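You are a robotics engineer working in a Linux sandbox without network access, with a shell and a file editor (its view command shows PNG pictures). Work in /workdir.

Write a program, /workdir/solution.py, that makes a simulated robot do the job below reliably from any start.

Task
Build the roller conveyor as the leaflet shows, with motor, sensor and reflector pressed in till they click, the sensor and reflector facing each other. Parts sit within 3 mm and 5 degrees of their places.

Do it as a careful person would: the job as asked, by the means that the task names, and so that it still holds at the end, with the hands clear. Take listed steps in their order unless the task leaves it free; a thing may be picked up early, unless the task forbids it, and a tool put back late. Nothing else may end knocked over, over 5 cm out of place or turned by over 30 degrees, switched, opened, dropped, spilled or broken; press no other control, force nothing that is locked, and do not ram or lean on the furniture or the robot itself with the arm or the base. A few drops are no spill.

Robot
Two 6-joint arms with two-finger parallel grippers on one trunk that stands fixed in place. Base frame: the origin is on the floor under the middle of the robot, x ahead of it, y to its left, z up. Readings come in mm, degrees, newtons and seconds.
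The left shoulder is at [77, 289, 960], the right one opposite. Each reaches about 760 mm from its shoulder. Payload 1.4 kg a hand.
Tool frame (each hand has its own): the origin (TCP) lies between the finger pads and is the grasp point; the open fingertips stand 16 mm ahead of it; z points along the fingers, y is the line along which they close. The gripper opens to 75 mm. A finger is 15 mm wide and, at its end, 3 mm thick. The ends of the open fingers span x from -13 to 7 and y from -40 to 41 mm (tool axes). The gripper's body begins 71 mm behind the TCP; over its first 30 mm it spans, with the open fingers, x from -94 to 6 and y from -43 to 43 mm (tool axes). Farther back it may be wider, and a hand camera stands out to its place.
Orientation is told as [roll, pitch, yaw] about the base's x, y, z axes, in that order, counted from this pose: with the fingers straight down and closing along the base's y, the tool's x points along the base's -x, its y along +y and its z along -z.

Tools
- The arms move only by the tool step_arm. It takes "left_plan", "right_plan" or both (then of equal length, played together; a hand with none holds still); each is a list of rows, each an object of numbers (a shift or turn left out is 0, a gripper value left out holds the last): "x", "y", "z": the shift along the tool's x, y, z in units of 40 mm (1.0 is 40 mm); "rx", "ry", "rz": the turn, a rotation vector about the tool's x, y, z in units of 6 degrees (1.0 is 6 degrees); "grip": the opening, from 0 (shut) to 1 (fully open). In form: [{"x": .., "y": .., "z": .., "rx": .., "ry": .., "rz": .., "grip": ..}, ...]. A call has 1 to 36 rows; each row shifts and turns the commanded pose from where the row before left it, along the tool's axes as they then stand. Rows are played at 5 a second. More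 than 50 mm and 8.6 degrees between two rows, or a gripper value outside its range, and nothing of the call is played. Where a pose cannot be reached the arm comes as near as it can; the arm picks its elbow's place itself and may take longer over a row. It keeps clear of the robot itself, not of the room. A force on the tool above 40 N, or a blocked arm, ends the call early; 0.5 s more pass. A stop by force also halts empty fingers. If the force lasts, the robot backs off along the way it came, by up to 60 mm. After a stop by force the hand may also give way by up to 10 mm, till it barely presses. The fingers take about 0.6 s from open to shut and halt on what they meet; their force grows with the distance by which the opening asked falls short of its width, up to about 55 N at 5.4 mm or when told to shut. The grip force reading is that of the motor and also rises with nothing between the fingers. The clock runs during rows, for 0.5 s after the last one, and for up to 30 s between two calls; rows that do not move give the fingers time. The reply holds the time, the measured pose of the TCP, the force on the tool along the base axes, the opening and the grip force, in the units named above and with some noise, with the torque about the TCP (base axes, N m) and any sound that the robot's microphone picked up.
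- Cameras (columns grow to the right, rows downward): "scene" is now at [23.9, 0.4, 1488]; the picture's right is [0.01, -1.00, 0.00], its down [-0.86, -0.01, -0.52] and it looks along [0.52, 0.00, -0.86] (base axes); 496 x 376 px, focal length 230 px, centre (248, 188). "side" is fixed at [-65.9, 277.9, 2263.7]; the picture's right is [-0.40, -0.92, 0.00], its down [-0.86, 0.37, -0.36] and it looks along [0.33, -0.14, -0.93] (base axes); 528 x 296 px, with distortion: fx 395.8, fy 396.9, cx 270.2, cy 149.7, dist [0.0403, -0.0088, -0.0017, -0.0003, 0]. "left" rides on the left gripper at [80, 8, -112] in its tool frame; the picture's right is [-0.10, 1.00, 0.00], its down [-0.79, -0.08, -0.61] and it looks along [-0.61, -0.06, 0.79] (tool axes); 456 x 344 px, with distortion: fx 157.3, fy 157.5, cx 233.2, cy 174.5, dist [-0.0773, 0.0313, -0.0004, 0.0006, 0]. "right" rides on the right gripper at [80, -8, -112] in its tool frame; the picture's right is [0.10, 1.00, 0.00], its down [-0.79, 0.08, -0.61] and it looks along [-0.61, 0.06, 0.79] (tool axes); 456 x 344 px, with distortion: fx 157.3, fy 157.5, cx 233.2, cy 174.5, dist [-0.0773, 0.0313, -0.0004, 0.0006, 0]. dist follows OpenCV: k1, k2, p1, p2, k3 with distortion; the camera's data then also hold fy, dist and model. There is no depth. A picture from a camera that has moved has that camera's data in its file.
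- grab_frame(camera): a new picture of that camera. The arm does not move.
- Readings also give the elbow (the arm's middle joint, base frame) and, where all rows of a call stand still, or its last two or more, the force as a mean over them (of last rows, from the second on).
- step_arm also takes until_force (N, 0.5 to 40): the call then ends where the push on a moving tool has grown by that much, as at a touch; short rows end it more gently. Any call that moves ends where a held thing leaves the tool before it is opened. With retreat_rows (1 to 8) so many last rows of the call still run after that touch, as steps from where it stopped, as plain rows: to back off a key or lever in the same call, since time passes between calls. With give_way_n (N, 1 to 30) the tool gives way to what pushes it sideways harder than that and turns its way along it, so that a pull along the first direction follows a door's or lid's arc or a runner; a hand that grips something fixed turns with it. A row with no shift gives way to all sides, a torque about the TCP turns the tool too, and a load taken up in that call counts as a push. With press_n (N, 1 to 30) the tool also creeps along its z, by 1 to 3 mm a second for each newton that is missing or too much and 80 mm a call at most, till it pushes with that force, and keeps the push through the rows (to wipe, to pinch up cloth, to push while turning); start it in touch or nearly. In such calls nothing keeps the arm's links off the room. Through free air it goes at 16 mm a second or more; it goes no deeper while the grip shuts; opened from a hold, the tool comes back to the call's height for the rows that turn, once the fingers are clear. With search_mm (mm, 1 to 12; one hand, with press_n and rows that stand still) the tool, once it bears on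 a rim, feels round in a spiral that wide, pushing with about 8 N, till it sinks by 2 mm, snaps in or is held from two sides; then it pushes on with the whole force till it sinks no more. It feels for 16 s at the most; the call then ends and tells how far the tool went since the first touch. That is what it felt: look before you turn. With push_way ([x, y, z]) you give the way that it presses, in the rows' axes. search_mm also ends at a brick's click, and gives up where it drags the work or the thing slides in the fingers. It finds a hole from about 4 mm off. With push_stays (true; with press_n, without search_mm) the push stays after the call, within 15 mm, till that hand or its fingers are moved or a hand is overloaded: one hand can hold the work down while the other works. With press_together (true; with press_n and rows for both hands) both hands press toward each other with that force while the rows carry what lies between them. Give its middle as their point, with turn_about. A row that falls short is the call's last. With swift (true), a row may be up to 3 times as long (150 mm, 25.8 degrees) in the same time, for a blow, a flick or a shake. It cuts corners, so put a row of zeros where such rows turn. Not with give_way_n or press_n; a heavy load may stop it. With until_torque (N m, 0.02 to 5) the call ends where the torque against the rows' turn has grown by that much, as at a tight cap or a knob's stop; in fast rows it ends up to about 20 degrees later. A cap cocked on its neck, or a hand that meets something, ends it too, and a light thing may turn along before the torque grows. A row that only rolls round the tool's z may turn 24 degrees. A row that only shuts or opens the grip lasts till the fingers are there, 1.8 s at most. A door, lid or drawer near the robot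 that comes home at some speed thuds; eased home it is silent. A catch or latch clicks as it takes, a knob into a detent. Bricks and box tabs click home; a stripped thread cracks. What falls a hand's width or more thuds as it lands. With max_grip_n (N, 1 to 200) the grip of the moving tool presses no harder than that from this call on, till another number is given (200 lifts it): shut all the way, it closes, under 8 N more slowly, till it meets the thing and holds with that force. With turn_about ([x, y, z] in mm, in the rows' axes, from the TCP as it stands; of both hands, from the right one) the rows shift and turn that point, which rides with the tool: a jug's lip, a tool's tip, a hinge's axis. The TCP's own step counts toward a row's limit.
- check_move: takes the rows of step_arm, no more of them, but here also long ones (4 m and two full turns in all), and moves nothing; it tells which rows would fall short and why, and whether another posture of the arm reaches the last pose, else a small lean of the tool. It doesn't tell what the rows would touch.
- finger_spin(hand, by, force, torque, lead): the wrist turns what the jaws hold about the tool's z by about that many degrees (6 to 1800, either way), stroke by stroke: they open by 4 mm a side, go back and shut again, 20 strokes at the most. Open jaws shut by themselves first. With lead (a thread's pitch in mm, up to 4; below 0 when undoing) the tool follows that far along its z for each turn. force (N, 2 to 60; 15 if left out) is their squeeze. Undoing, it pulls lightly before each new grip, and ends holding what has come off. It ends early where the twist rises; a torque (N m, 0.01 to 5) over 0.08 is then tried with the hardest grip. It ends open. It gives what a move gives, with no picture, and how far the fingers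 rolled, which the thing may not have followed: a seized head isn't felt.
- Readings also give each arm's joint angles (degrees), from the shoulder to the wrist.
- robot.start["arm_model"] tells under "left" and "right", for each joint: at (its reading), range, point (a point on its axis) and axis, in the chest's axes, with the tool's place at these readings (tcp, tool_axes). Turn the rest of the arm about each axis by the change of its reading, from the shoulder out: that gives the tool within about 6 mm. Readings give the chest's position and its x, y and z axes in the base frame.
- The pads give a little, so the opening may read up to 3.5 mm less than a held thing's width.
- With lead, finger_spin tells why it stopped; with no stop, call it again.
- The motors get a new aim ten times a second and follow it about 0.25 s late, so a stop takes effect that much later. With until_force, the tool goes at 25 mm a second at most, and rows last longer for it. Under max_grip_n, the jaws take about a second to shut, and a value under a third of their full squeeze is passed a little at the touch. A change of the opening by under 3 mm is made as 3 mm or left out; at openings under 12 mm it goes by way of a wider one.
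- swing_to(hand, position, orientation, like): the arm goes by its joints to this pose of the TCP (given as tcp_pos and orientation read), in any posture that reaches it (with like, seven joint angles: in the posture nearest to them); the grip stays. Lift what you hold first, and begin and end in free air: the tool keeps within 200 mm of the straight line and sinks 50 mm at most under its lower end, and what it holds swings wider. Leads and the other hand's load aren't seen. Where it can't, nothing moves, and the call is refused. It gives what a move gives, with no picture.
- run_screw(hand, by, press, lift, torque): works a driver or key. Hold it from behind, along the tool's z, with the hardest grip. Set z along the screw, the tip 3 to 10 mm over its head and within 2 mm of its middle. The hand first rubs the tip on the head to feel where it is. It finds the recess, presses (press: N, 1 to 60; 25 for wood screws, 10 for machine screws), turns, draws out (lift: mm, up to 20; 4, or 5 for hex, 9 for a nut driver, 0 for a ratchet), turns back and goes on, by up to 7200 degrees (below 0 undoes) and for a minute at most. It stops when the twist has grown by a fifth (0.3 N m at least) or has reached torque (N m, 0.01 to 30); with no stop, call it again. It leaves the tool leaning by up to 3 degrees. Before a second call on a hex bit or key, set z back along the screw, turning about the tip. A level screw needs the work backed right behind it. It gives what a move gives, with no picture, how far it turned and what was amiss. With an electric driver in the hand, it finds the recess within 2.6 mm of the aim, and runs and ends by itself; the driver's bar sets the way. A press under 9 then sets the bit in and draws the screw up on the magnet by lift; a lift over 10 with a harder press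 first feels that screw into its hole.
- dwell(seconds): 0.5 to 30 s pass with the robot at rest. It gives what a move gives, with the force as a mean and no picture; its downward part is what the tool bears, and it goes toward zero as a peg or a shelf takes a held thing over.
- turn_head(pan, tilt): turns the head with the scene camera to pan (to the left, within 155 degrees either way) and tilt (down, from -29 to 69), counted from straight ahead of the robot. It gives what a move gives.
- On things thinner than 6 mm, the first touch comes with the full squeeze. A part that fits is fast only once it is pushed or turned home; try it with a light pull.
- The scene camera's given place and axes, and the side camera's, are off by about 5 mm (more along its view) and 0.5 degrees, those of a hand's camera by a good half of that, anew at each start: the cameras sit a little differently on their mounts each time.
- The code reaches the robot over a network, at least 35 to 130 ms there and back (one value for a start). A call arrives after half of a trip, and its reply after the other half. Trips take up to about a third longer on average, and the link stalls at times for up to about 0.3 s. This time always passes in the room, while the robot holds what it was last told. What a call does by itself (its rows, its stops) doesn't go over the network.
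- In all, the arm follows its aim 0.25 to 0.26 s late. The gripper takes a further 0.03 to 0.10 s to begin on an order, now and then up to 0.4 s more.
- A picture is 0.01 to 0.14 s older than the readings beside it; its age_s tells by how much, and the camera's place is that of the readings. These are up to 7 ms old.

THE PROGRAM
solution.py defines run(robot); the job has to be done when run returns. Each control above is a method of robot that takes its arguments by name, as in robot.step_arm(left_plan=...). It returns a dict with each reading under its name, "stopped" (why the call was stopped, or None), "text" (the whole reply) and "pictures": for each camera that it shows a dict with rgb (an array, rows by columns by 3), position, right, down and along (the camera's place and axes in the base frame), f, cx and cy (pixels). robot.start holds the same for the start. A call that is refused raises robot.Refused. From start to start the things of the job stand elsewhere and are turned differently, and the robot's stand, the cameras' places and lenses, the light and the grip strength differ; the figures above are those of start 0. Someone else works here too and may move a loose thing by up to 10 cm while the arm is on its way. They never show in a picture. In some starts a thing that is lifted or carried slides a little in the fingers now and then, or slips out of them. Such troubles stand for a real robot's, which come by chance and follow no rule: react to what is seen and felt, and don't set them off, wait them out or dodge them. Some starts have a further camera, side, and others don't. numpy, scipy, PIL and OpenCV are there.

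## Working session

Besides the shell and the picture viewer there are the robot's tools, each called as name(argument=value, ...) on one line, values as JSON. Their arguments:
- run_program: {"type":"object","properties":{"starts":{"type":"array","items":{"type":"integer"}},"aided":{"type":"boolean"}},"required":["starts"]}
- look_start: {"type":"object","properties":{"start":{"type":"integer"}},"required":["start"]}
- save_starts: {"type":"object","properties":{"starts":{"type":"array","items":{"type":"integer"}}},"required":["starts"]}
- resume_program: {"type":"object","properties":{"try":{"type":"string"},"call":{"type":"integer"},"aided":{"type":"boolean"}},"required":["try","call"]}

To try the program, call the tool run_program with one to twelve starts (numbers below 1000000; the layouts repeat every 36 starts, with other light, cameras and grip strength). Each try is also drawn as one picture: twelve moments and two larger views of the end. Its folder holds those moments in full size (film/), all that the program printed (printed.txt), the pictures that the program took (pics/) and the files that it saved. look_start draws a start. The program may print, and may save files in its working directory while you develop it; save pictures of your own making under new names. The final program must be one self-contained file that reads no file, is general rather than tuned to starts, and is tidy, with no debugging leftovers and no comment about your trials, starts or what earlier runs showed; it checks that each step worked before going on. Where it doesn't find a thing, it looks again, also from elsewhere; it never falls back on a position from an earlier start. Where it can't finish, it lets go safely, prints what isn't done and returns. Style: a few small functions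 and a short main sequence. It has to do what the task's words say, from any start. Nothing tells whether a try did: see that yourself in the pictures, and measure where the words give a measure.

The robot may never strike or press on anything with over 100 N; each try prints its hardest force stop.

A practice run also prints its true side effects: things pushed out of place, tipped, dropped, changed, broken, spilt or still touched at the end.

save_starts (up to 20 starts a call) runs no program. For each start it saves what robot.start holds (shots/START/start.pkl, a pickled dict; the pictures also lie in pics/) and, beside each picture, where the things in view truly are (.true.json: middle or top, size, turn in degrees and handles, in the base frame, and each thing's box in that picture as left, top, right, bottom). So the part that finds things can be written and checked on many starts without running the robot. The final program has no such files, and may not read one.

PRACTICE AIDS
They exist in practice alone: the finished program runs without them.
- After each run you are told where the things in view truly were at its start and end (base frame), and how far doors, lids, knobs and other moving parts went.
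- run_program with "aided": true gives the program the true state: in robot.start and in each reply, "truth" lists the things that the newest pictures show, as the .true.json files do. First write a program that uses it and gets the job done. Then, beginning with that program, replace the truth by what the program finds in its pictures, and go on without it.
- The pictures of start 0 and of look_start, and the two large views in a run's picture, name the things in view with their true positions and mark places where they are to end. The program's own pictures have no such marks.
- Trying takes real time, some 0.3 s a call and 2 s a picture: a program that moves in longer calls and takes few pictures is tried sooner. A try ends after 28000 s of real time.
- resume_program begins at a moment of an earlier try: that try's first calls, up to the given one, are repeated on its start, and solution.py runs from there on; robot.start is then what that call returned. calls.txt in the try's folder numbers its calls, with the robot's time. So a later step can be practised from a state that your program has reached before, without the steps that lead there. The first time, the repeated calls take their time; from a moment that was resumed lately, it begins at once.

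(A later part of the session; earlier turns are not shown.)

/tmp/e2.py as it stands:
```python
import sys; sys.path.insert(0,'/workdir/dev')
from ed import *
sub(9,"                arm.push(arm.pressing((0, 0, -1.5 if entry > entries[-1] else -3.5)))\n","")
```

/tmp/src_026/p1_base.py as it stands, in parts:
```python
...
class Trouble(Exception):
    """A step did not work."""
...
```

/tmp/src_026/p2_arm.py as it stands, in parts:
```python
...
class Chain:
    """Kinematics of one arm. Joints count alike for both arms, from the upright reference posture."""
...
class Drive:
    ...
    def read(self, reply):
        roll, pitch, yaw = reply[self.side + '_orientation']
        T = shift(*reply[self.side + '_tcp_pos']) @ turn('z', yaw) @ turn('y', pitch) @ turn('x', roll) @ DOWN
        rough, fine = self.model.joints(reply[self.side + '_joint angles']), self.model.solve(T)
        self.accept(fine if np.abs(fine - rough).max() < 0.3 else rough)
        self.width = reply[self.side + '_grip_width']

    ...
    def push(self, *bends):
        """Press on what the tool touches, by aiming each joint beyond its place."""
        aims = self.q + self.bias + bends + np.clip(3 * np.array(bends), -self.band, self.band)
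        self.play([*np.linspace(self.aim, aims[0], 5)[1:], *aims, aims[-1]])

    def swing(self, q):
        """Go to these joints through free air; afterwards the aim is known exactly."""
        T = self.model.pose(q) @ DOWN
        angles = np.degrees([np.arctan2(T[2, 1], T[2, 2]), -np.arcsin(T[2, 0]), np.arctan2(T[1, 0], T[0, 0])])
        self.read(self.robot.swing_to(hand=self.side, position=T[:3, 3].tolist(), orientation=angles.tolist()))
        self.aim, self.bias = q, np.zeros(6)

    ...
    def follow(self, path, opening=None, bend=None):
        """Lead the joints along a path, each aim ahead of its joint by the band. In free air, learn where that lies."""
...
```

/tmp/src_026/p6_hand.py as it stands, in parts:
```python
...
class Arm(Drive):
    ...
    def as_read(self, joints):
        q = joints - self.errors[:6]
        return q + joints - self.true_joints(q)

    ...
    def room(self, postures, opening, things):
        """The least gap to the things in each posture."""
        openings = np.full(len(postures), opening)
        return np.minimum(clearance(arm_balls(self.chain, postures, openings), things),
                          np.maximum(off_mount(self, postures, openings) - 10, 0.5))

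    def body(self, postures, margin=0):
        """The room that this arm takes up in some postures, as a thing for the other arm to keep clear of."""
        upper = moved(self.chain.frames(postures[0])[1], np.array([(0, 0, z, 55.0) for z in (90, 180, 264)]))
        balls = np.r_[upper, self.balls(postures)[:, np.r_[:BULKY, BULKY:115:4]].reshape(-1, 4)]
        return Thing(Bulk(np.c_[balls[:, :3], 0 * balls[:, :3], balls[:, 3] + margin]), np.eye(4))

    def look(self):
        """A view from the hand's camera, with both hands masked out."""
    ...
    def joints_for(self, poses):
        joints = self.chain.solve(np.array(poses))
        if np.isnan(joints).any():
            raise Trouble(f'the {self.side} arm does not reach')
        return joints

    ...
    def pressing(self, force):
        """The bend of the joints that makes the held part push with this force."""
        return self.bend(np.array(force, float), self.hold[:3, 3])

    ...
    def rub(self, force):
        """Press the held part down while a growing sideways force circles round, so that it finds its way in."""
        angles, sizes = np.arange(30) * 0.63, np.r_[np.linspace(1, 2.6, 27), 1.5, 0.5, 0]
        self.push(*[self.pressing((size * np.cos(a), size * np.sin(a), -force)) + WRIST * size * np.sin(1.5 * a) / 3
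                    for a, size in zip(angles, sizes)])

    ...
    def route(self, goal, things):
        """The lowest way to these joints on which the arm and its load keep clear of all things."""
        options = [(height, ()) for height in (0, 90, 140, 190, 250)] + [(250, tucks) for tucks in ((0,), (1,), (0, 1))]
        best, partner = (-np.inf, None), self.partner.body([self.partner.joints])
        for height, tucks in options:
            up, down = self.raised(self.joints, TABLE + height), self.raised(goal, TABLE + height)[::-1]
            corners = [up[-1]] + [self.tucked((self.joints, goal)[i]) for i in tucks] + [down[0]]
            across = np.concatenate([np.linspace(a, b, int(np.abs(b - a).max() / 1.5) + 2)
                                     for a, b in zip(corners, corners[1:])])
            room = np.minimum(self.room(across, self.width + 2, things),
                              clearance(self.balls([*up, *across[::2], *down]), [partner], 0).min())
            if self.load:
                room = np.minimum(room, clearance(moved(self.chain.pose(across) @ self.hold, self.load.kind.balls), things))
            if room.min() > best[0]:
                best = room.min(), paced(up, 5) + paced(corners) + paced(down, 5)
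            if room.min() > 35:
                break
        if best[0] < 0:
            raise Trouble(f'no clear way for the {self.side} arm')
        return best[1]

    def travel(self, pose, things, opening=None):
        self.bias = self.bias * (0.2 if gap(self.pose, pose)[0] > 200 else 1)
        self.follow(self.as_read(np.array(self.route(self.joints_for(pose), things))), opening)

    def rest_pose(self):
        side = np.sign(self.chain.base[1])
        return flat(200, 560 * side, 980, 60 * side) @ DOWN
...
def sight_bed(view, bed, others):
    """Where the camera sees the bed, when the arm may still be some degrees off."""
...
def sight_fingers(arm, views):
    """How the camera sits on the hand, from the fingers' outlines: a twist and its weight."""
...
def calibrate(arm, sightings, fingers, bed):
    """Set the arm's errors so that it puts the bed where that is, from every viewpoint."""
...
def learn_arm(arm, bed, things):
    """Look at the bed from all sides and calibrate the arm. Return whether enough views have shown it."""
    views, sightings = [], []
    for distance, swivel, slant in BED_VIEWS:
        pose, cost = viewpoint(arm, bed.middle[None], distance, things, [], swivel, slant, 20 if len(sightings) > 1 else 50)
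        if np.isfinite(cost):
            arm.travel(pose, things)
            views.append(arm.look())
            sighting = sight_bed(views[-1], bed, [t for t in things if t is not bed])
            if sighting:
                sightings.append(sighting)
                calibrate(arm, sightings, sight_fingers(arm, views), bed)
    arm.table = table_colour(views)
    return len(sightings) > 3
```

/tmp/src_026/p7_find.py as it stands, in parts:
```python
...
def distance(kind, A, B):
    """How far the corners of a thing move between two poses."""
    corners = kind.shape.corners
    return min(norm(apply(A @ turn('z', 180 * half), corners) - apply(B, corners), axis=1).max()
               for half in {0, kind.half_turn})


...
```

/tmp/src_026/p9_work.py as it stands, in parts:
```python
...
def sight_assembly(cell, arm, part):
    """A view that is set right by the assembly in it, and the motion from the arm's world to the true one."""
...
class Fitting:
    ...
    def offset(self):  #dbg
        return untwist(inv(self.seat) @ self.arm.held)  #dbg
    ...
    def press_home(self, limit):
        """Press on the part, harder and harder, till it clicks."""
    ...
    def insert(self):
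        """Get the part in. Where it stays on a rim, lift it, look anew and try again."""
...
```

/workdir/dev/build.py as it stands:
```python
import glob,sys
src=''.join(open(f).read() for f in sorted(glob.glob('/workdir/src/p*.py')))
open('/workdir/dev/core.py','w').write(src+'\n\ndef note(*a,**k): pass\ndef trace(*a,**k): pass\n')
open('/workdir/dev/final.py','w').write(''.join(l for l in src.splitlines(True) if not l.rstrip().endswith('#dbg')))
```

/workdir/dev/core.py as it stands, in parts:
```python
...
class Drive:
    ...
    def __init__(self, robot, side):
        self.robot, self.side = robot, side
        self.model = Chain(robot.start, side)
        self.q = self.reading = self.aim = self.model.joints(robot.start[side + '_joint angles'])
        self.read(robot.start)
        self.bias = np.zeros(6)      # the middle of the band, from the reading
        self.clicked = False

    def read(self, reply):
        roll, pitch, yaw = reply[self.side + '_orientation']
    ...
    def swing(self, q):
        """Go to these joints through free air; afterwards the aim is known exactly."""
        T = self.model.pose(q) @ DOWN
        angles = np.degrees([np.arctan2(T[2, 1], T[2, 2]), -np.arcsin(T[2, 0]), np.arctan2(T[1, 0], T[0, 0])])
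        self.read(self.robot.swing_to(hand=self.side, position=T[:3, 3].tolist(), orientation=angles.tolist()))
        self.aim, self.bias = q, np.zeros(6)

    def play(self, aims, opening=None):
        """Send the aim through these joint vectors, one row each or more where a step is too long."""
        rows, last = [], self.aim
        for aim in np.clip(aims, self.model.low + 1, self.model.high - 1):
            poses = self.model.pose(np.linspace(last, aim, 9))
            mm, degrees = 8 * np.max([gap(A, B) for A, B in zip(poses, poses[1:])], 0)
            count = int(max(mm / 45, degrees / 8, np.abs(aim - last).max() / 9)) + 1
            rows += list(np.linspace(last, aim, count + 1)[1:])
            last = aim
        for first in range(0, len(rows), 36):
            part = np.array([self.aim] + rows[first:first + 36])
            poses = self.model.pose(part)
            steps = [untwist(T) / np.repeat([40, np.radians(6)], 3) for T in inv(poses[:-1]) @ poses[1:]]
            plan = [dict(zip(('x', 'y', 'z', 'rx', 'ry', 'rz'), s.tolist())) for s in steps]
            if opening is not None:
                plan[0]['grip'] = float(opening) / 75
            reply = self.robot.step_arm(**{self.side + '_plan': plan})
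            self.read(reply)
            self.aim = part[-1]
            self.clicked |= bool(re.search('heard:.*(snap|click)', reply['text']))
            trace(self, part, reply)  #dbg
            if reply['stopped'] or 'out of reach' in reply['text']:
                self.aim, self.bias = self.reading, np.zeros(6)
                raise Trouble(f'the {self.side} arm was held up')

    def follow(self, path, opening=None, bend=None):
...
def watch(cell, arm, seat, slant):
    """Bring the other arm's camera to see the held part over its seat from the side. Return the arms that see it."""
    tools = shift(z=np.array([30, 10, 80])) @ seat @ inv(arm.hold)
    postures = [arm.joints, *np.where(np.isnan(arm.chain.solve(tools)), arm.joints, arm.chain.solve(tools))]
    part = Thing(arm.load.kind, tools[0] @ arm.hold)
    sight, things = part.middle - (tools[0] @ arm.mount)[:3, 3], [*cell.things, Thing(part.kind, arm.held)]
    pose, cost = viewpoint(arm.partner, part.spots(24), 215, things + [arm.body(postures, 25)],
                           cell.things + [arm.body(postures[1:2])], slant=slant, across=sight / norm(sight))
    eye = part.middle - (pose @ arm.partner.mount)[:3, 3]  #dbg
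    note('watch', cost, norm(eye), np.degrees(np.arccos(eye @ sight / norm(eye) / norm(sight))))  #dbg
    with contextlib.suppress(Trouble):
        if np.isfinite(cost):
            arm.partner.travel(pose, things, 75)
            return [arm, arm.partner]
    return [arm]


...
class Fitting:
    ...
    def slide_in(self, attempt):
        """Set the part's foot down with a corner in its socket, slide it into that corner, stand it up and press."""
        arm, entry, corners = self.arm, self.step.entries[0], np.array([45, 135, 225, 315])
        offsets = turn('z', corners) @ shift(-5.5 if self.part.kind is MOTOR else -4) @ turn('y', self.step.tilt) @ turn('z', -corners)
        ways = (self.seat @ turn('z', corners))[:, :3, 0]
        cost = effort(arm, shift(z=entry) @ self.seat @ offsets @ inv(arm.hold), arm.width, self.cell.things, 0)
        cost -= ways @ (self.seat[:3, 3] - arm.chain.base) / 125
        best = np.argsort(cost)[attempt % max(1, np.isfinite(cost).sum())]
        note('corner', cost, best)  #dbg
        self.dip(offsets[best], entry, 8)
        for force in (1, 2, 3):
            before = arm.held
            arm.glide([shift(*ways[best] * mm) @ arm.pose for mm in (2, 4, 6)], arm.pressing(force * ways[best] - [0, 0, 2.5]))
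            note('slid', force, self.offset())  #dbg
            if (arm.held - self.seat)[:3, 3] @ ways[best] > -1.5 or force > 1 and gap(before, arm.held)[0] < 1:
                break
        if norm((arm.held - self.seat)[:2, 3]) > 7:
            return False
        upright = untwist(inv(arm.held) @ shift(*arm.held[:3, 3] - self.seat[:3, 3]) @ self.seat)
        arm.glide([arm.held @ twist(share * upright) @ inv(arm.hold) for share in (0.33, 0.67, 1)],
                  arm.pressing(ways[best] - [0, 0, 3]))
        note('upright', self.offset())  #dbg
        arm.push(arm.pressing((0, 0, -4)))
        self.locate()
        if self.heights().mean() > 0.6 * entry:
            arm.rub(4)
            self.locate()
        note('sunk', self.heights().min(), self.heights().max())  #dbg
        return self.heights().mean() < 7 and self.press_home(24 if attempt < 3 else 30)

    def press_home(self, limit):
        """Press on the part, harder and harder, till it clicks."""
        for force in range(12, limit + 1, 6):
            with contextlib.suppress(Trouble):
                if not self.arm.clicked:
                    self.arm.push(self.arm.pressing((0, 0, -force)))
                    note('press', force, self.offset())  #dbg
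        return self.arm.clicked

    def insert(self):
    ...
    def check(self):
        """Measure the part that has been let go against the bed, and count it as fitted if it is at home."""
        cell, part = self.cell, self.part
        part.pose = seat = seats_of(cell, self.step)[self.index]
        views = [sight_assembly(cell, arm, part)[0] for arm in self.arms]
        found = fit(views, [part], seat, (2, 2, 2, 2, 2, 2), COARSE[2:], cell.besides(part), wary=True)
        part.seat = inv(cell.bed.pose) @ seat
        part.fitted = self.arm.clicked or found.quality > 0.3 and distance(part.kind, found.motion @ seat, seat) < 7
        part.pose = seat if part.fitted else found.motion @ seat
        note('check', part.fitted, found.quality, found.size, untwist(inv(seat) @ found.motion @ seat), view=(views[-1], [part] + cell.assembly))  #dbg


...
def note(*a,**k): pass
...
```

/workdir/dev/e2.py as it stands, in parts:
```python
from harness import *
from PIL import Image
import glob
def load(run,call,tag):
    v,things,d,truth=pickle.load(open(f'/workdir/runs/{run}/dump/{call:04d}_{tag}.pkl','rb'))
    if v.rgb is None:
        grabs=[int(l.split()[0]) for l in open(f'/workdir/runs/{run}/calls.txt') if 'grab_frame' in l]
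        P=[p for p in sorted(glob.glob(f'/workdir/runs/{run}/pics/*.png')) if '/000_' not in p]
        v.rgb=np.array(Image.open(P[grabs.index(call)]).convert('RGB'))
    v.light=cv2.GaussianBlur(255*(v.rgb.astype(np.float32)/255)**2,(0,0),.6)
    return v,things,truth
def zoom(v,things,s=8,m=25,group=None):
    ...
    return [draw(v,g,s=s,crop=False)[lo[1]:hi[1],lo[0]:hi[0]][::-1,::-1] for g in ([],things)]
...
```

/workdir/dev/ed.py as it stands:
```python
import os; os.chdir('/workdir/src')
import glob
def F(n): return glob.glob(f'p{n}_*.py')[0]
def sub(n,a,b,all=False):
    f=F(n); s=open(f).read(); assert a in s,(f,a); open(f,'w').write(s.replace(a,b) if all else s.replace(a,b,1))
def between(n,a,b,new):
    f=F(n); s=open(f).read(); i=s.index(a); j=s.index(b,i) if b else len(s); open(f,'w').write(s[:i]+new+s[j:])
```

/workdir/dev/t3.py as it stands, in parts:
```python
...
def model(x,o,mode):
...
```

```bash
cd /workdir/dev; cat > /tmp/e.py <<'EOF'
from ed import *
# A
sub(2,"""            if reply['stopped'] or 'out of reach' in reply['text']:
                self.aim, self.bias = self.reading, np.zeros(6)
                raise Trouble(f'the {self.side} arm was held up')
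""","""            if reply['stopped']:
                self.aim, self.bias, self.lost = self.reading, np.zeros(6), True
            if reply['stopped'] or 'out of reach' in reply['text']:
                raise Trouble(f'the {self.side} arm was held up')
""")
sub(2,"""        self.clicked = False
""","""        self.clicked = False
        self.lost = False            # after a stop the aim is known only roughly
""")
sub(2,"""        self.read(self.robot.swing_to(hand=self.side, position=T[:3, 3].tolist(), orientation=angles.tolist()))
        self.aim, self.bias = q, np.zeros(6)
""","""        like = np.insert(q * self.model.sign + Chain.REFERENCE, 2, 0).tolist()
        with contextlib.suppress(self.robot.Refused):
            self.read(self.robot.swing_to(hand=self.side, position=T[:3, 3].tolist(), orientation=angles.tolist(), like=like))
            self.aim, self.bias, self.lost = q, np.zeros(6), False
""")
sub(6,"""        self.follow(self.as_read(np.array(self.route(self.joints_for(pose), things))), opening)
""","""        self.follow(self.as_read(np.array(self.route(self.joints_for(pose), things))), opening)
        if self.lost and self.room([self.joints], 75, things) > 50 and not self.load:
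            self.swing(self.q)
""")
# B
sub(6,"self.partner.body([self.partner.joints])\n","self.partner.body([self.partner.joints], 15)\n")
sub(9,"arm.body(postures, 25)","arm.body(postures, 40)")
sub(9,"""        for force in range(12, limit + 1, 6):
            with contextlib.suppress(Trouble):
                if not self.arm.clicked:
                    self.arm.push(self.arm.pressing((0, 0, -force)))
                    note('press', force, self.offset())  #dbg
        return self.arm.clicked
""","""        arm = self.cell.use(self.arm)
        self.arms = [arm]
        for force in range(12, limit + 1, 6):
            with contextlib.suppress(Trouble):
                if not arm.clicked:
                    arm.push(arm.pressing((0, 0, -force)))
                    note('press', force, self.offset())  #dbg
                if not arm.clicked and force == 18:
                    arm.rub(force)
                    note('press rub', force, self.offset())  #dbg
        return arm.clicked
""")
sub(9,"self.press_home(24 if attempt < 3 else 30)","self.press_home(30 if attempt else 24)")
# I
sub(6,"""        if np.isfinite(cost):
            arm.travel(pose, things)
            views.append(arm.look())
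            sighting = sight_bed(views[-1], bed, [t for t in things if t is not bed])
            if sighting:
                sightings.append(sighting)
                calibrate(arm, sightings, sight_fingers(arm, views), bed)
""","""        if np.isfinite(cost):
            with contextlib.suppress(Trouble):
                arm.travel(pose, things)
            views.append(arm.look())
            sighting = sight_bed(views[-1], bed, [t for t in things if t is not bed])
            if sighting:
                sightings.append(sighting)
                calibrate(arm, sightings, sight_fingers(arm, views), bed)
""")
# D
sub(9,"""        views = [sight_assembly(cell, arm, part)[0] for arm in self.arms]
        found = fit(""","""        views = []
        for arm in self.arms:
            with contextlib.suppress(Trouble):
                views.append(sight_assembly(cell, arm, part)[0])
        found = fit(""")
EOF
python /tmp/e.py; sed -n '/^def sight_bed/,/^def sight_fingers/p' ../src/p6_hand.py | head -5; grep -n "EVENT\|TROUBLE" ../runs/026_start14/notes.txt | tail -12 | cut -c1-200; grep -B14 -m1 "TROUBLE" ../runs/026_start14/notes.txt | cut -c1-200
```

```text
def sight_bed(view, bed, others):
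    """Where the camera sees the bed, when the arm may still be some degrees off."""
    leeway, eye, fits = (15, 15, 15, 4, 4, 4), view.pose, []
    for a, b in sorted(itertools.product(range(-9, 10, 3), repeat=2), key=norm):
        view.pose = eye @ turn('x', a) @ turn('y', b)
642:530 937s TROUBLE the right arm does not reach
650:541 970s TROUBLE the right arm does not reach
677:571 1040s TROUBLE the right arm does not reach
740:627 1139s EVENT step_arm [stopped in row 11 (right hand): the force on the tool passed its limit at 40 N (the readings are from after the stop); the commanded pose is now the measured one]
741:627 1139s TROUBLE the right arm was held up
1072:898 1570s EVENT step_arm [heard: snap]
1176:990 1725s EVENT step_arm [heard: snap stopped in row 6 (right hand): the arm was blocked; the commanded pose is now the measured one]
1178:994 1729s TROUBLE the bed is not where it was
1181:1001 1753s TROUBLE something has been moved
1248:1061 1968s TROUBLE not found: reflector
1316:1120 2182s TROUBLE not found: reflector
1385:1181 2405s TROUBLE not found: reflector
519 916s refresh reflector 0.95 1.00 1.72 off [-1.5 -5.2 -1.6]
521 918s close 30 0.66 76.80 [1.3 0.4 -1.6 -0.0 0.2 0.6]
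521 918s close 30 0.65 144.45 [-0.3 0.0 -0.4 0.0 0.1 0.3]
523 920s close 0 0.69 86.39 [-1.6 1.0 1.6 -0.0 0.2 0.4]
523 920s close 0 0.59 230.84 [-0.5 0.4 0.7 0.0 0.1 0.4]
523 920s twins [0.80] [0] [2.29]
524 922s gripped 20.70 22 [0.6 -0.1 0.5 -0.2 0.1 0.1]
526 924s load 0.65 54.26 [0.2 0.2 0.6 -0.0 -1.8 0.0] 20.70
527 930s watch 1.37 213.63 84.70
529 937s view 0.66 702.17 [6.9 2.4 -0.2 0.5 0.0 -0.1]
529 937s bed [-6.8 18.8 45.2 -0.8 -0.2 -0.2] true [87.3 -6.0 90.7] err [-0.8 -0.3 2.9]
530 937s view 0.75 572.90 [-1.6 -1.3 -1.1 0.1 -0.0 -0.3]
530 937s load 0.59 102.15 [-0.8 0.1 1.7 -0.0 -0.9 -0.4] 20.70
530 937s both [-5.8 18.6 43.7 -0.8 -1.1 0.2] true [87.3 -6.0 90.7] err [-1.7 0.5 1.4]
530 937s TROUBLE the right arm does not reachTraceback (most recent call last):
  File "/tmp/e.py", line 1, in <module>
    from ed import *
ModuleNotFoundError: No module named 'ed'
```

```bash
cd /workdir/dev; export PYTHONPATH=/workdir/dev; cat >> /tmp/e.py <<'EOF'
sub(9,"""        part.fitted = self.arm.clicked or found.quality > 0.3 and distance(part.kind, found.motion @ seat, seat) < 7
""","""        part.fitted = self.arm.clicked or not views or found.quality > 0.3 and distance(part.kind, found.motion @ seat, seat) < 7
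""")
sub(9,"view=(views[-1], [part] + cell.assembly))  #dbg\n\n\ndef deliver","view=(views[-1], [part] + cell.assembly) if views else None)  #dbg\n\n\ndef deliver")
# E
sub(4,"@ [4, 4, 10, 4, 4, 4]","@ [4, 4, 24, 4, 4, 4]")
sub(4,"np.maximum(1 - room / 18, 0)","np.maximum(1 - room / [18, 18, 21, 18, 18, 18], 0)")
EOF
python /tmp/e.py; python build.py; cat pr2.py | head -70; cat e3.py
```

```text
from harness import *
from scipy.optimize import least_squares
F=[];hit=[];txt=set()
for s in (6,9):
    out,start=pickle.load(open(f'../runs/025_start{s}/probe.pkl','rb')); ch=Chain(start,('left','right')[s%2])
    for q,t in out:
        m=re.search(r"row (\d+)[^;]*?meet the robot",t); k=int(m[1])-1 if m else None
        if k==0: continue
        F.append(ch.frames((q[k]+q[k-1])/2 if m else q[-1])); hit.append(bool(m))
F=np.array(F); hit=np.array(hit); print(len(F),hit.mean())
init=[(6,80,0,-112,20),(6,-30,-20,-80,30),(6,-30,20,-80,30),(6,-70,-20,-80,25),(6,-70,20,-80,25),(6,-40,0,-130,45),(6,0,-38,0,10),(6,0,38,0,10),(6,-30,-42,-40,20),(6,-30,42,-40,20),(6,0,0,-120,30),(4,0,0,0,45),(4,45,0,0,40),(2,240,0,60,45),(2,170,0,60,45)]
L=[b[0] for b in init]; x0=np.r_[np.array(init,float)[:,1:].ravel(),162,820,890]
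def gaps(x):
    B=x[:-3].reshape(-1,4); P=np.stack([apply(F[:,l],b[None,:3])[:,0] for l,b in zip(L,B)],1)
    d=np.stack([P[...,0]-x[-3],np.abs(P[...,1])-430,np.maximum(x[-2]-P[...,2],P[...,2]-x[-1])],-1)
    return norm(np.maximum(d,0),axis=-1)+np.minimum(d.max(-1),0)-B[:,3]
def res(x,t):
    g=gaps(x); m=g.min(1); m=m-t*np.log(np.exp(-(g-m[:,None])/t).sum(1))
    return np.r_[np.where(hit,m,np.minimum(m,0))/2,(x-x0)/np.r_[np.full(len(x)-3,25),3,3,3]]
x=x0
for t in (4,2,.5): x=least_squares(res,x,args=(t,),loss='soft_l1',max_nfev=40).x
g=gaps(x); m=g.min(1); j=g.argmin(1); print(np.percentile(m[hit],[0,2,10,50,90,98,100]).round(1),np.percentile(m[~hit],[0,5,50]).round(1),x[-3:].round())
for i,b in enumerate(x[:-3].reshape(-1,4)): print(L[i],b.round(),((j==i)&hit).sum(),m[(j==i)&hit].std().round(1) if ((j==i)&hit).any() else '')
import sys
from e2 import *
from sheet import sheet
ims=[]
for a in sys.argv[2:]:
    r,c,g=a.split(':'); v,t,_=load(r.replace('s','_start'),int(c),g); z=zoom(v,t[:1],s=3,m=22)[1]; k=min(380/z.shape[0],380/z.shape[1]); ims.append(cv2.resize(np.ascontiguousarray(z),None,fx=k,fy=k,interpolation=cv2.INTER_AREA))
sheet(ims,'/workdir/view/a.png',int(sys.argv[1]),1,False)
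```

```bash
cd /workdir; python - <<'EOF'
import re,glob,numpy as np
for f in sorted(glob.glob('runs/02[346]_start*/notes.txt')):
    step=''
    for l in open(f):
        if ' STEP ' in l: step=' '.join(l.split()[3:])
        m=re.search(r' load ([\d.]+) ([\d.]+) \[(.*?)\] ([\d.]+)',l)
        if m:
            v=np.array(m[3].split(),float)
            if abs(v[0])>4 or abs(v[2])>4 or abs(v[4])>6 or float(m[1])<.42: print(f[5:-10],step,l.split()[0],m[1],m[2],m[3],m[4])
EOF
```

```text
023_start0 4 steel roller 333 0.62 74.05 -1.2 0.6 4.5 -0.1 -0.6 -0.2 20.70
023_start1 11 sensor 77 0.57 168.77 4.8 -0.1 -0.5 0.0 0.0 -0.1 19.20
023_start1 12 reflector 137 0.67 133.14 1.8 0.4 -4.5 0.0 -0.2 0.0 13.10
023_start14 0 motor 56 0.38 74.31 0.0 -0.6 1.1 0.3 2.1 -0.0 58.50
024_start11 1 side frame 121 0.59 420.98 -0.8 0.2 -5.2 0.1 0.5 0.3 5.80
024_start6 4 steel roller 281 0.62 97.87 4.4 -0.3 -4.6 0.0 0.3 -0.2 20.90
024_start6 4 steel roller 301 0.63 68.46 -2.1 0.4 4.3 -0.0 -0.8 -0.2 20.90
024_start6 5 steel roller 340 0.56 80.23 -3.5 0.4 6.1 -0.1 -2.4 -0.2 20.70
024_start7 0 motor 89 0.67 84.95 0.9 0.2 -4.2 -0.1 -3.1 -0.1 27.50
024_start7 0 motor 310 0.83 61.22 0.1 -0.1 5.2 -0.0 5.1 -0.1 27.50
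024_start8 6 steel roller 418 0.41 73.02 1.8 -0.4 -2.7 0.0 -1.8 0.1 20.60
024_start9 7 steel roller 485 0.48 78.66 -1.2 0.7 4.9 -0.1 -3.0 -0.1 20.70
026_start11 0 motor 74 0.65 83.62 4.2 0.1 1.5 0.0 -0.5 0.1 55.80
026_start11 10 end stop 623 0.46 161.74 4.9 0.1 1.6 -0.6 -3.3 0.2 10.80
026_start11 10 end stop 1192 0.41 161.92 -0.0 -0.5 0.0 0.2 0.0 0.2 10.80
026_start11 10 end stop 1270 0.41 204.66 1.1 -0.2 -1.5 0.1 -1.1 0.1 10.80
026_start15 0 motor 210 0.41 68.80 0.0 -0.2 2.3 0.0 1.3 0.2 27.50
026_start15 11 sensor 881 0.74 168.59 4.2 0.3 -1.9 0.0 -0.0 -0.0 19.10
026_start2 7 steel roller 515 0.62 56.75 1.7 -0.5 5.4 0.1 0.4 -0.0 20.80
026_start23 0 motor 79 0.28 97.53 -0.7 -0.1 -0.9 -0.0 0.1 -0.2 58.00
026_start23 0 motor 82 0.32 96.27 0.0 -0.1 0.8 -0.0 -0.5 -0.1 57.00
026_start23 4 steel roller 389 0.50 71.56 -1.5 0.0 4.1 0.0 0.5 0.2 20.80
026_start23 10 end stop 658 0.78 206.38 -4.3 0.2 0.5 -0.0 -0.1 -0.2 11.20
026_start6 4 steel roller 345 0.57 65.25 -3.7 0.6 5.2 -0.1 -0.1 -0.2 20.90
026_start6 6 steel roller 451 0.50 82.63 -2.5 0.8 6.4 -0.1 -1.2 -0.2 20.70
026_start8 1 side frame 168 0.75 321.75 -0.1 0.1 5.7 0.2 -0.2 0.0 5.80
```

```bash
cd /workdir; grep -n "" runs/026_start11/notes.txt | sed -n '/STEP 10/,$p' | grep -v "nudge\|view \|twins\|refresh" | head -40 | cut -c1-170; grep -n "" runs/026_start8/notes.txt | sed -n '/STEP 1 /,/STEP 3/p' | grep -v "nudge\|view \|twins" | head -50 | cut -c1-150
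```

```text
716:580 1049s STEP 10 end stop
720:584 1064s take end stop 0.43 right 4 31.00
726:588 1070s close 30 0.79 155.43 [-1.5 0.4 0.0 -0.2 0.2 -0.1]
727:588 1070s close 30 0.75 295.74 [-0.3 0.0 -0.6 -0.0 0.1 0.0]
728:590 1072s close 0 0.81 158.20 [-1.7 0.1 0.8 -0.2 -0.0 -0.2]
729:590 1072s close 0 0.75 451.63 [0.0 -0.2 -0.5 -0.0 0.1 -0.1]
731:591 1074s gripped 11.20 11 [1.0 0.7 -0.5 -0.0 -0.0 0.1]
732:593 1076s load 0.78 113.11 [0.4 0.1 -0.4 -0.0 0.0 -0.0] 11.20
733:595 1088s watch 7.81 316.68 112.41
735:597 1096s bed [-7.6 3.0 50.6 1.1 1.2 0.1] true [108.0 6.6 86.7] err [0.8 0.5 20.1]
737:598 1096s load 0.44 160.72 [-0.2 -0.7 -0.7 0.3 1.0 0.2] 10.80
738:598 1096s both [-8.2 2.5 51.2 0.9 2.2 -0.1] true [108.0 6.6 86.7] err [-0.0 0.7 20.8]
740:600 1099s bed [2.5 0.4 45.5 -0.4 -1.6 -0.2] true [107.6 2.6 79.7] err [-1.1 -4.0 22.1]
743:602 1100s bed [3.6 -0.2 45.0 -0.5 -1.8 -0.2] true [106.6 1.7 77.7] err [-0.5 -4.1 23.6]
746:604 1102s bed [3.8 -0.3 44.8 -0.6 -1.7 -0.0] true [106.6 1.7 77.7] err [-0.6 -4.4 23.4]
749:606 1103s bed [4.3 -0.7 44.6 -0.7 -1.8 0.2] true [106.6 1.7 77.7] err [-1.0 -4.8 23.2]
752:608 1104s bed [4.5 -0.9 44.5 -0.8 -1.8 0.3] true [106.6 1.7 76.7] err [-1.1 -5.0 24.1]
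755:610 1106s bed [4.7 -1.2 44.4 -0.9 -1.8 0.2] true [105.6 1.8 76.7] err [-0.3 -5.3 24.0]
758:612 1107s bed [4.8 -1.4 44.3 -0.9 -1.8 0.2] true [105.5 0.8 76.7] err [-0.5 -4.5 23.9]
761:614 1108s bed [5.0 -2.2 44.2 -1.0 -1.7 -0.4] true [104.5 0.9 76.7] err [-0.2 -4.8 23.8]
762:614 1108s aimed [-0.7 -3.4 -4.1 -1.0 0.4 0.5] [0.2 0.3 1.0] 7
763:615 1110s dipped 32 [8.5 -3.9 41.8 -1.0 -2.1 -0.3]
765:616 1110s bed [7.5 -2.8 42.5 -1.0 -2.2 -0.4] true [104.4 -0.1 73.7] err [-0.7 -6.0 25.1]
767:618 1118s bed [12.6 -5.2 40.8 -1.8 -3.2 0.0] true [102.0 -4.9 72.7] err [-0.3 -5.7 24.3]
768:618 1118s rubbed 32 [12.6 -5.2 40.8 -1.8 -3.2 0.0]
769:620 1121s watch 11.52 316.67 113.29
771:622 1125s bed [12.6 -5.4 42.1 -1.8 -3.1 0.1] true [102.0 -4.9 73.7] err [-0.5 -5.8 24.7]
773:623 1125s load 0.46 161.74 [4.9 0.1 1.6 -0.6 -3.3 0.2] 10.80
774:623 1125s both [10.6 -4.7 40.7 -1.2 -6.4 -0.2] true [102.0 -4.9 73.7] err [-0.2 -2.0 23.1]
777:625 1127s bed [8.6 -4.5 41.3 0.2 -3.9 0.4] true [101.1 -2.8 72.7] err [0.1 -3.3 24.8]
780:627 1129s bed [7.6 -4.4 41.5 0.2 -3.6 0.4] true [101.1 -2.8 72.7] err [0.2 -2.5 25.1]
783:629 1131s bed [7.2 -4.3 41.7 0.2 -3.7 0.4] true [101.2 -1.8 72.7] err [0.2 -3.1 25.3]
786:631 1133s bed [7.0 -4.3 41.8 0.2 -3.5 0.4] true [101.2 -1.8 72.7] err [0.2 -2.9 25.4]
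789:633 1134s bed [6.8 -4.2 41.8 0.2 -3.5 0.4] true [101.2 -1.8 72.7] err [0.3 -2.7 25.4]
792:635 1136s bed [6.3 -4.2 42.0 0.2 -3.5 0.4] true [101.2 -1.8 72.7] err [0.3 -2.3 25.5]
795:637 1138s bed [5.9 -4.1 42.1 0.3 -3.4 0.5] true [102.3 -0.9 72.7] err [-0.7 -2.8 25.6]
798:639 1140s bed [5.5 -3.9 42.2 0.3 -3.4 0.5] true [102.3 -0.9 72.7] err [-0.6 -2.5 25.7]
799:639 1140s aimed [-2.1 -4.2 -1.8 -2.5 -1.1 -0.5] [0.2 0.3 1.0] 7
800:640 1142s dipped 32 [7.0 -5.9 41.5 0.1 -3.4 0.5]
802:641 1142s bed [5.4 -3.9 42.1 0.3 -3.4 0.4] true [102.3 -0.9 72.7] err [-0.6 -2.4 25.6]
151:150 379s STEP 1 side frame
152:154 396s refresh side frame 1.00 0.84 1.88 off [-17.0 8.3 -1.4]
154:154 396s take side frame 0.68 left 16 26.00
155:156 402s refresh side frame 0.89 0.73 3.06 off [-17.8 6.1 -2.6]
157:156 402s refresh guide rail 0.82 1.17 2.17 off [-17.1 5.7 -0.4]
158:156 402s refresh side frame 0.73 0.57 1.59 off [-16.9 6.2 -1.8]
159:158 404s close 30 0.85 212.90 [-0.0 0.6 0.1 0.3 0.0 0.1]
160:158 404s close 30 0.83 452.58 [-0.0 0.3 -0.2 0.0 0.0 0.0]
161:160 406s close 0 0.80 202.77 [-0.4 -0.3 -0.4 0.0 0.5 0.0]
162:160 406s close 0 0.80 654.30 [-0.1 0.0 0.0 0.0 0.1 0.0]
164:161 408s gripped 5.80 6 [-1.0 -0.5 -0.5 0.0 0.1 -0.0]
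165:163 410s load 0.81 149.38 [0.1 -0.1 0.8 0.1 0.2 0.0] 5.80
166:165 419s watch 5.30 401.80 88.02
168:167 426s bed [-0.6 6.1 43.4 1.2 0.8 -0.2] true [0.2 62.0 71.7] err [-0.3 0.8 6.8]
170:168 426s load 0.75 321.75 [-0.1 0.1 5.7 0.2 -0.2 0.0] 5.80
171:168 426s both [-0.8 6.2 37.7 1.3 1.0 -0.2] true [0.2 62.0 71.7] err [-0.3 0.8 1.1]
174:170 428s bed [-2.4 -1.2 37.0 -0.4 1.1 0.1] true [-1.0 56.1 71.7] err [-0.7 0.5 0.0]
177:172 430s bed [-2.1 -1.5 39.2 -0.8 1.2 0.1] true [-0.0 56.0 73.7] err [-1.3 0.5 0.1]
180:174 430s bed [-1.5 -2.4 40.7 -1.0 1.1 0.1] true [-0.1 55.0 74.7] err [-0.8 0.7 0.6]
181:174 430s aimed [0.7 -0.7 1.4 0.4 -0.0 -0.1] [0.4 -0.3 1.0] 3
182:175 432s dipped 34 [1.5 1.7 30.3 0.3 0.2 -0.0]
184:176 432s bed [1.5 1.9 31.9 0.2 0.3 0.1] true [3.1 58.9 65.7] err [-1.4 0.3 1.1]
186:178 440s bed [-0.1 18.3 15.5 2.9 0.8 0.2] true [1.5 73.0 50.7] err [-1.2 1.0 0.2]
187:178 440s rubbed 34 [-0.1 18.3 15.5 2.9 0.8 0.2]
189:180 442s bed [1.6 1.6 16.5 -0.4 0.2 0.4] true [3.1 58.9 50.7] err [-1.4 0.4 0.6]
192:182 443s bed [-2.4 -3.8 20.8 -1.5 1.2 0.4] true [-1.1 54.1 54.7] err [-0.6 0.5 0.6]
193:182 443s aimed [-0.4 -0.1 -0.1 0.5 0.4 -0.4] [0.5 -0.3 1.0] 2
194:183 444s dipped 12.60 [1.0 0.5 9.8 -0.0 0.1 0.3]
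196:184 444s bed [0.5 0.3 10.6 -0.2 0.2 0.4] true [2.0 58.0 44.7] err [-1.4 0.0 0.7]
198:186 452s bed [-0.5 0.7 2.2 -0.1 0.7 0.1] true [1.0 58.0 36.7] err [-1.2 0.3 0.3]
199:186 452s rubbed 12.60 [-0.5 0.7 2.2 -0.1 0.7 0.1]
201:189 456s bed [-0.3 0.6 1.9 -0.2 0.6 0.1] true [1.0 58.0 36.7] err [-1.0 0.2 0.1]
203:190 456s bed [-0.3 0.6 1.9 -0.2 0.6 0.1] true [1.0 58.0 36.7] err [-1.0 0.2 0.1]
205:191 456s load 0.69 323.32 [0.1 0.0 0.2 0.1 0.1 -0.0] 5.80
206:191 456s both [-0.1 0.7 1.7 -0.1 0.5 0.2] true [1.0 58.0 36.7] err [-0.8 0.2 -0.1]
207:191 456s seated 0.69 2.76
210:196 461s check True 0.68 418.21 [0.2 0.4 0.2 0.3 0.1 0.2] true [1.0 58.0 34.7] err [-1.0 -0.5 0.1]
211:196 461s STEP 2 side frame
212:199 472s refresh side frame 1.00 0.93 2.30 off [-16.4 6.8 -3.2]
214:199 472s take side frame 0.72 left 6 26.00
215:201 479s refresh side frame 0.89 0.58 263.46 off [-17.5 25.2 0.7]
217:201 479s refresh guide rail 0.88 1.26 1.17 off [-17.0 4.6 -0.5]
218:201 479s refresh guide rail 0.90 1.18 2.63 off [-17.2 3.8 0.1]
219:201 479s TROUBLE the side frame is not where it was
220:207 491s follow 1.09 0.97 off [-10.2 6.5 -0.6]
221:209 496s refresh side frame 0.92 0.63 3.74 off [-17.3 24.0 -2.6]
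223:209 496s refresh guide rail 0.80 0.96 1.72 off [-17.1 5.3 -1.6]
224:209 496s take side frame 0.47 left 5 26.00
225:211 500s refresh side frame 0.82 0.52 3.16 off [-17.6 25.5 -0.3]
227:211 500s refresh guide rail 1.00 1.36 0.95 off [-16.9 5.7 -0.9]
```

```bash
cd /workdir/dev; python e3.py 3 026s11:593:load 026s11:598:load 026s11:598:both
```

```text
(no output)
```

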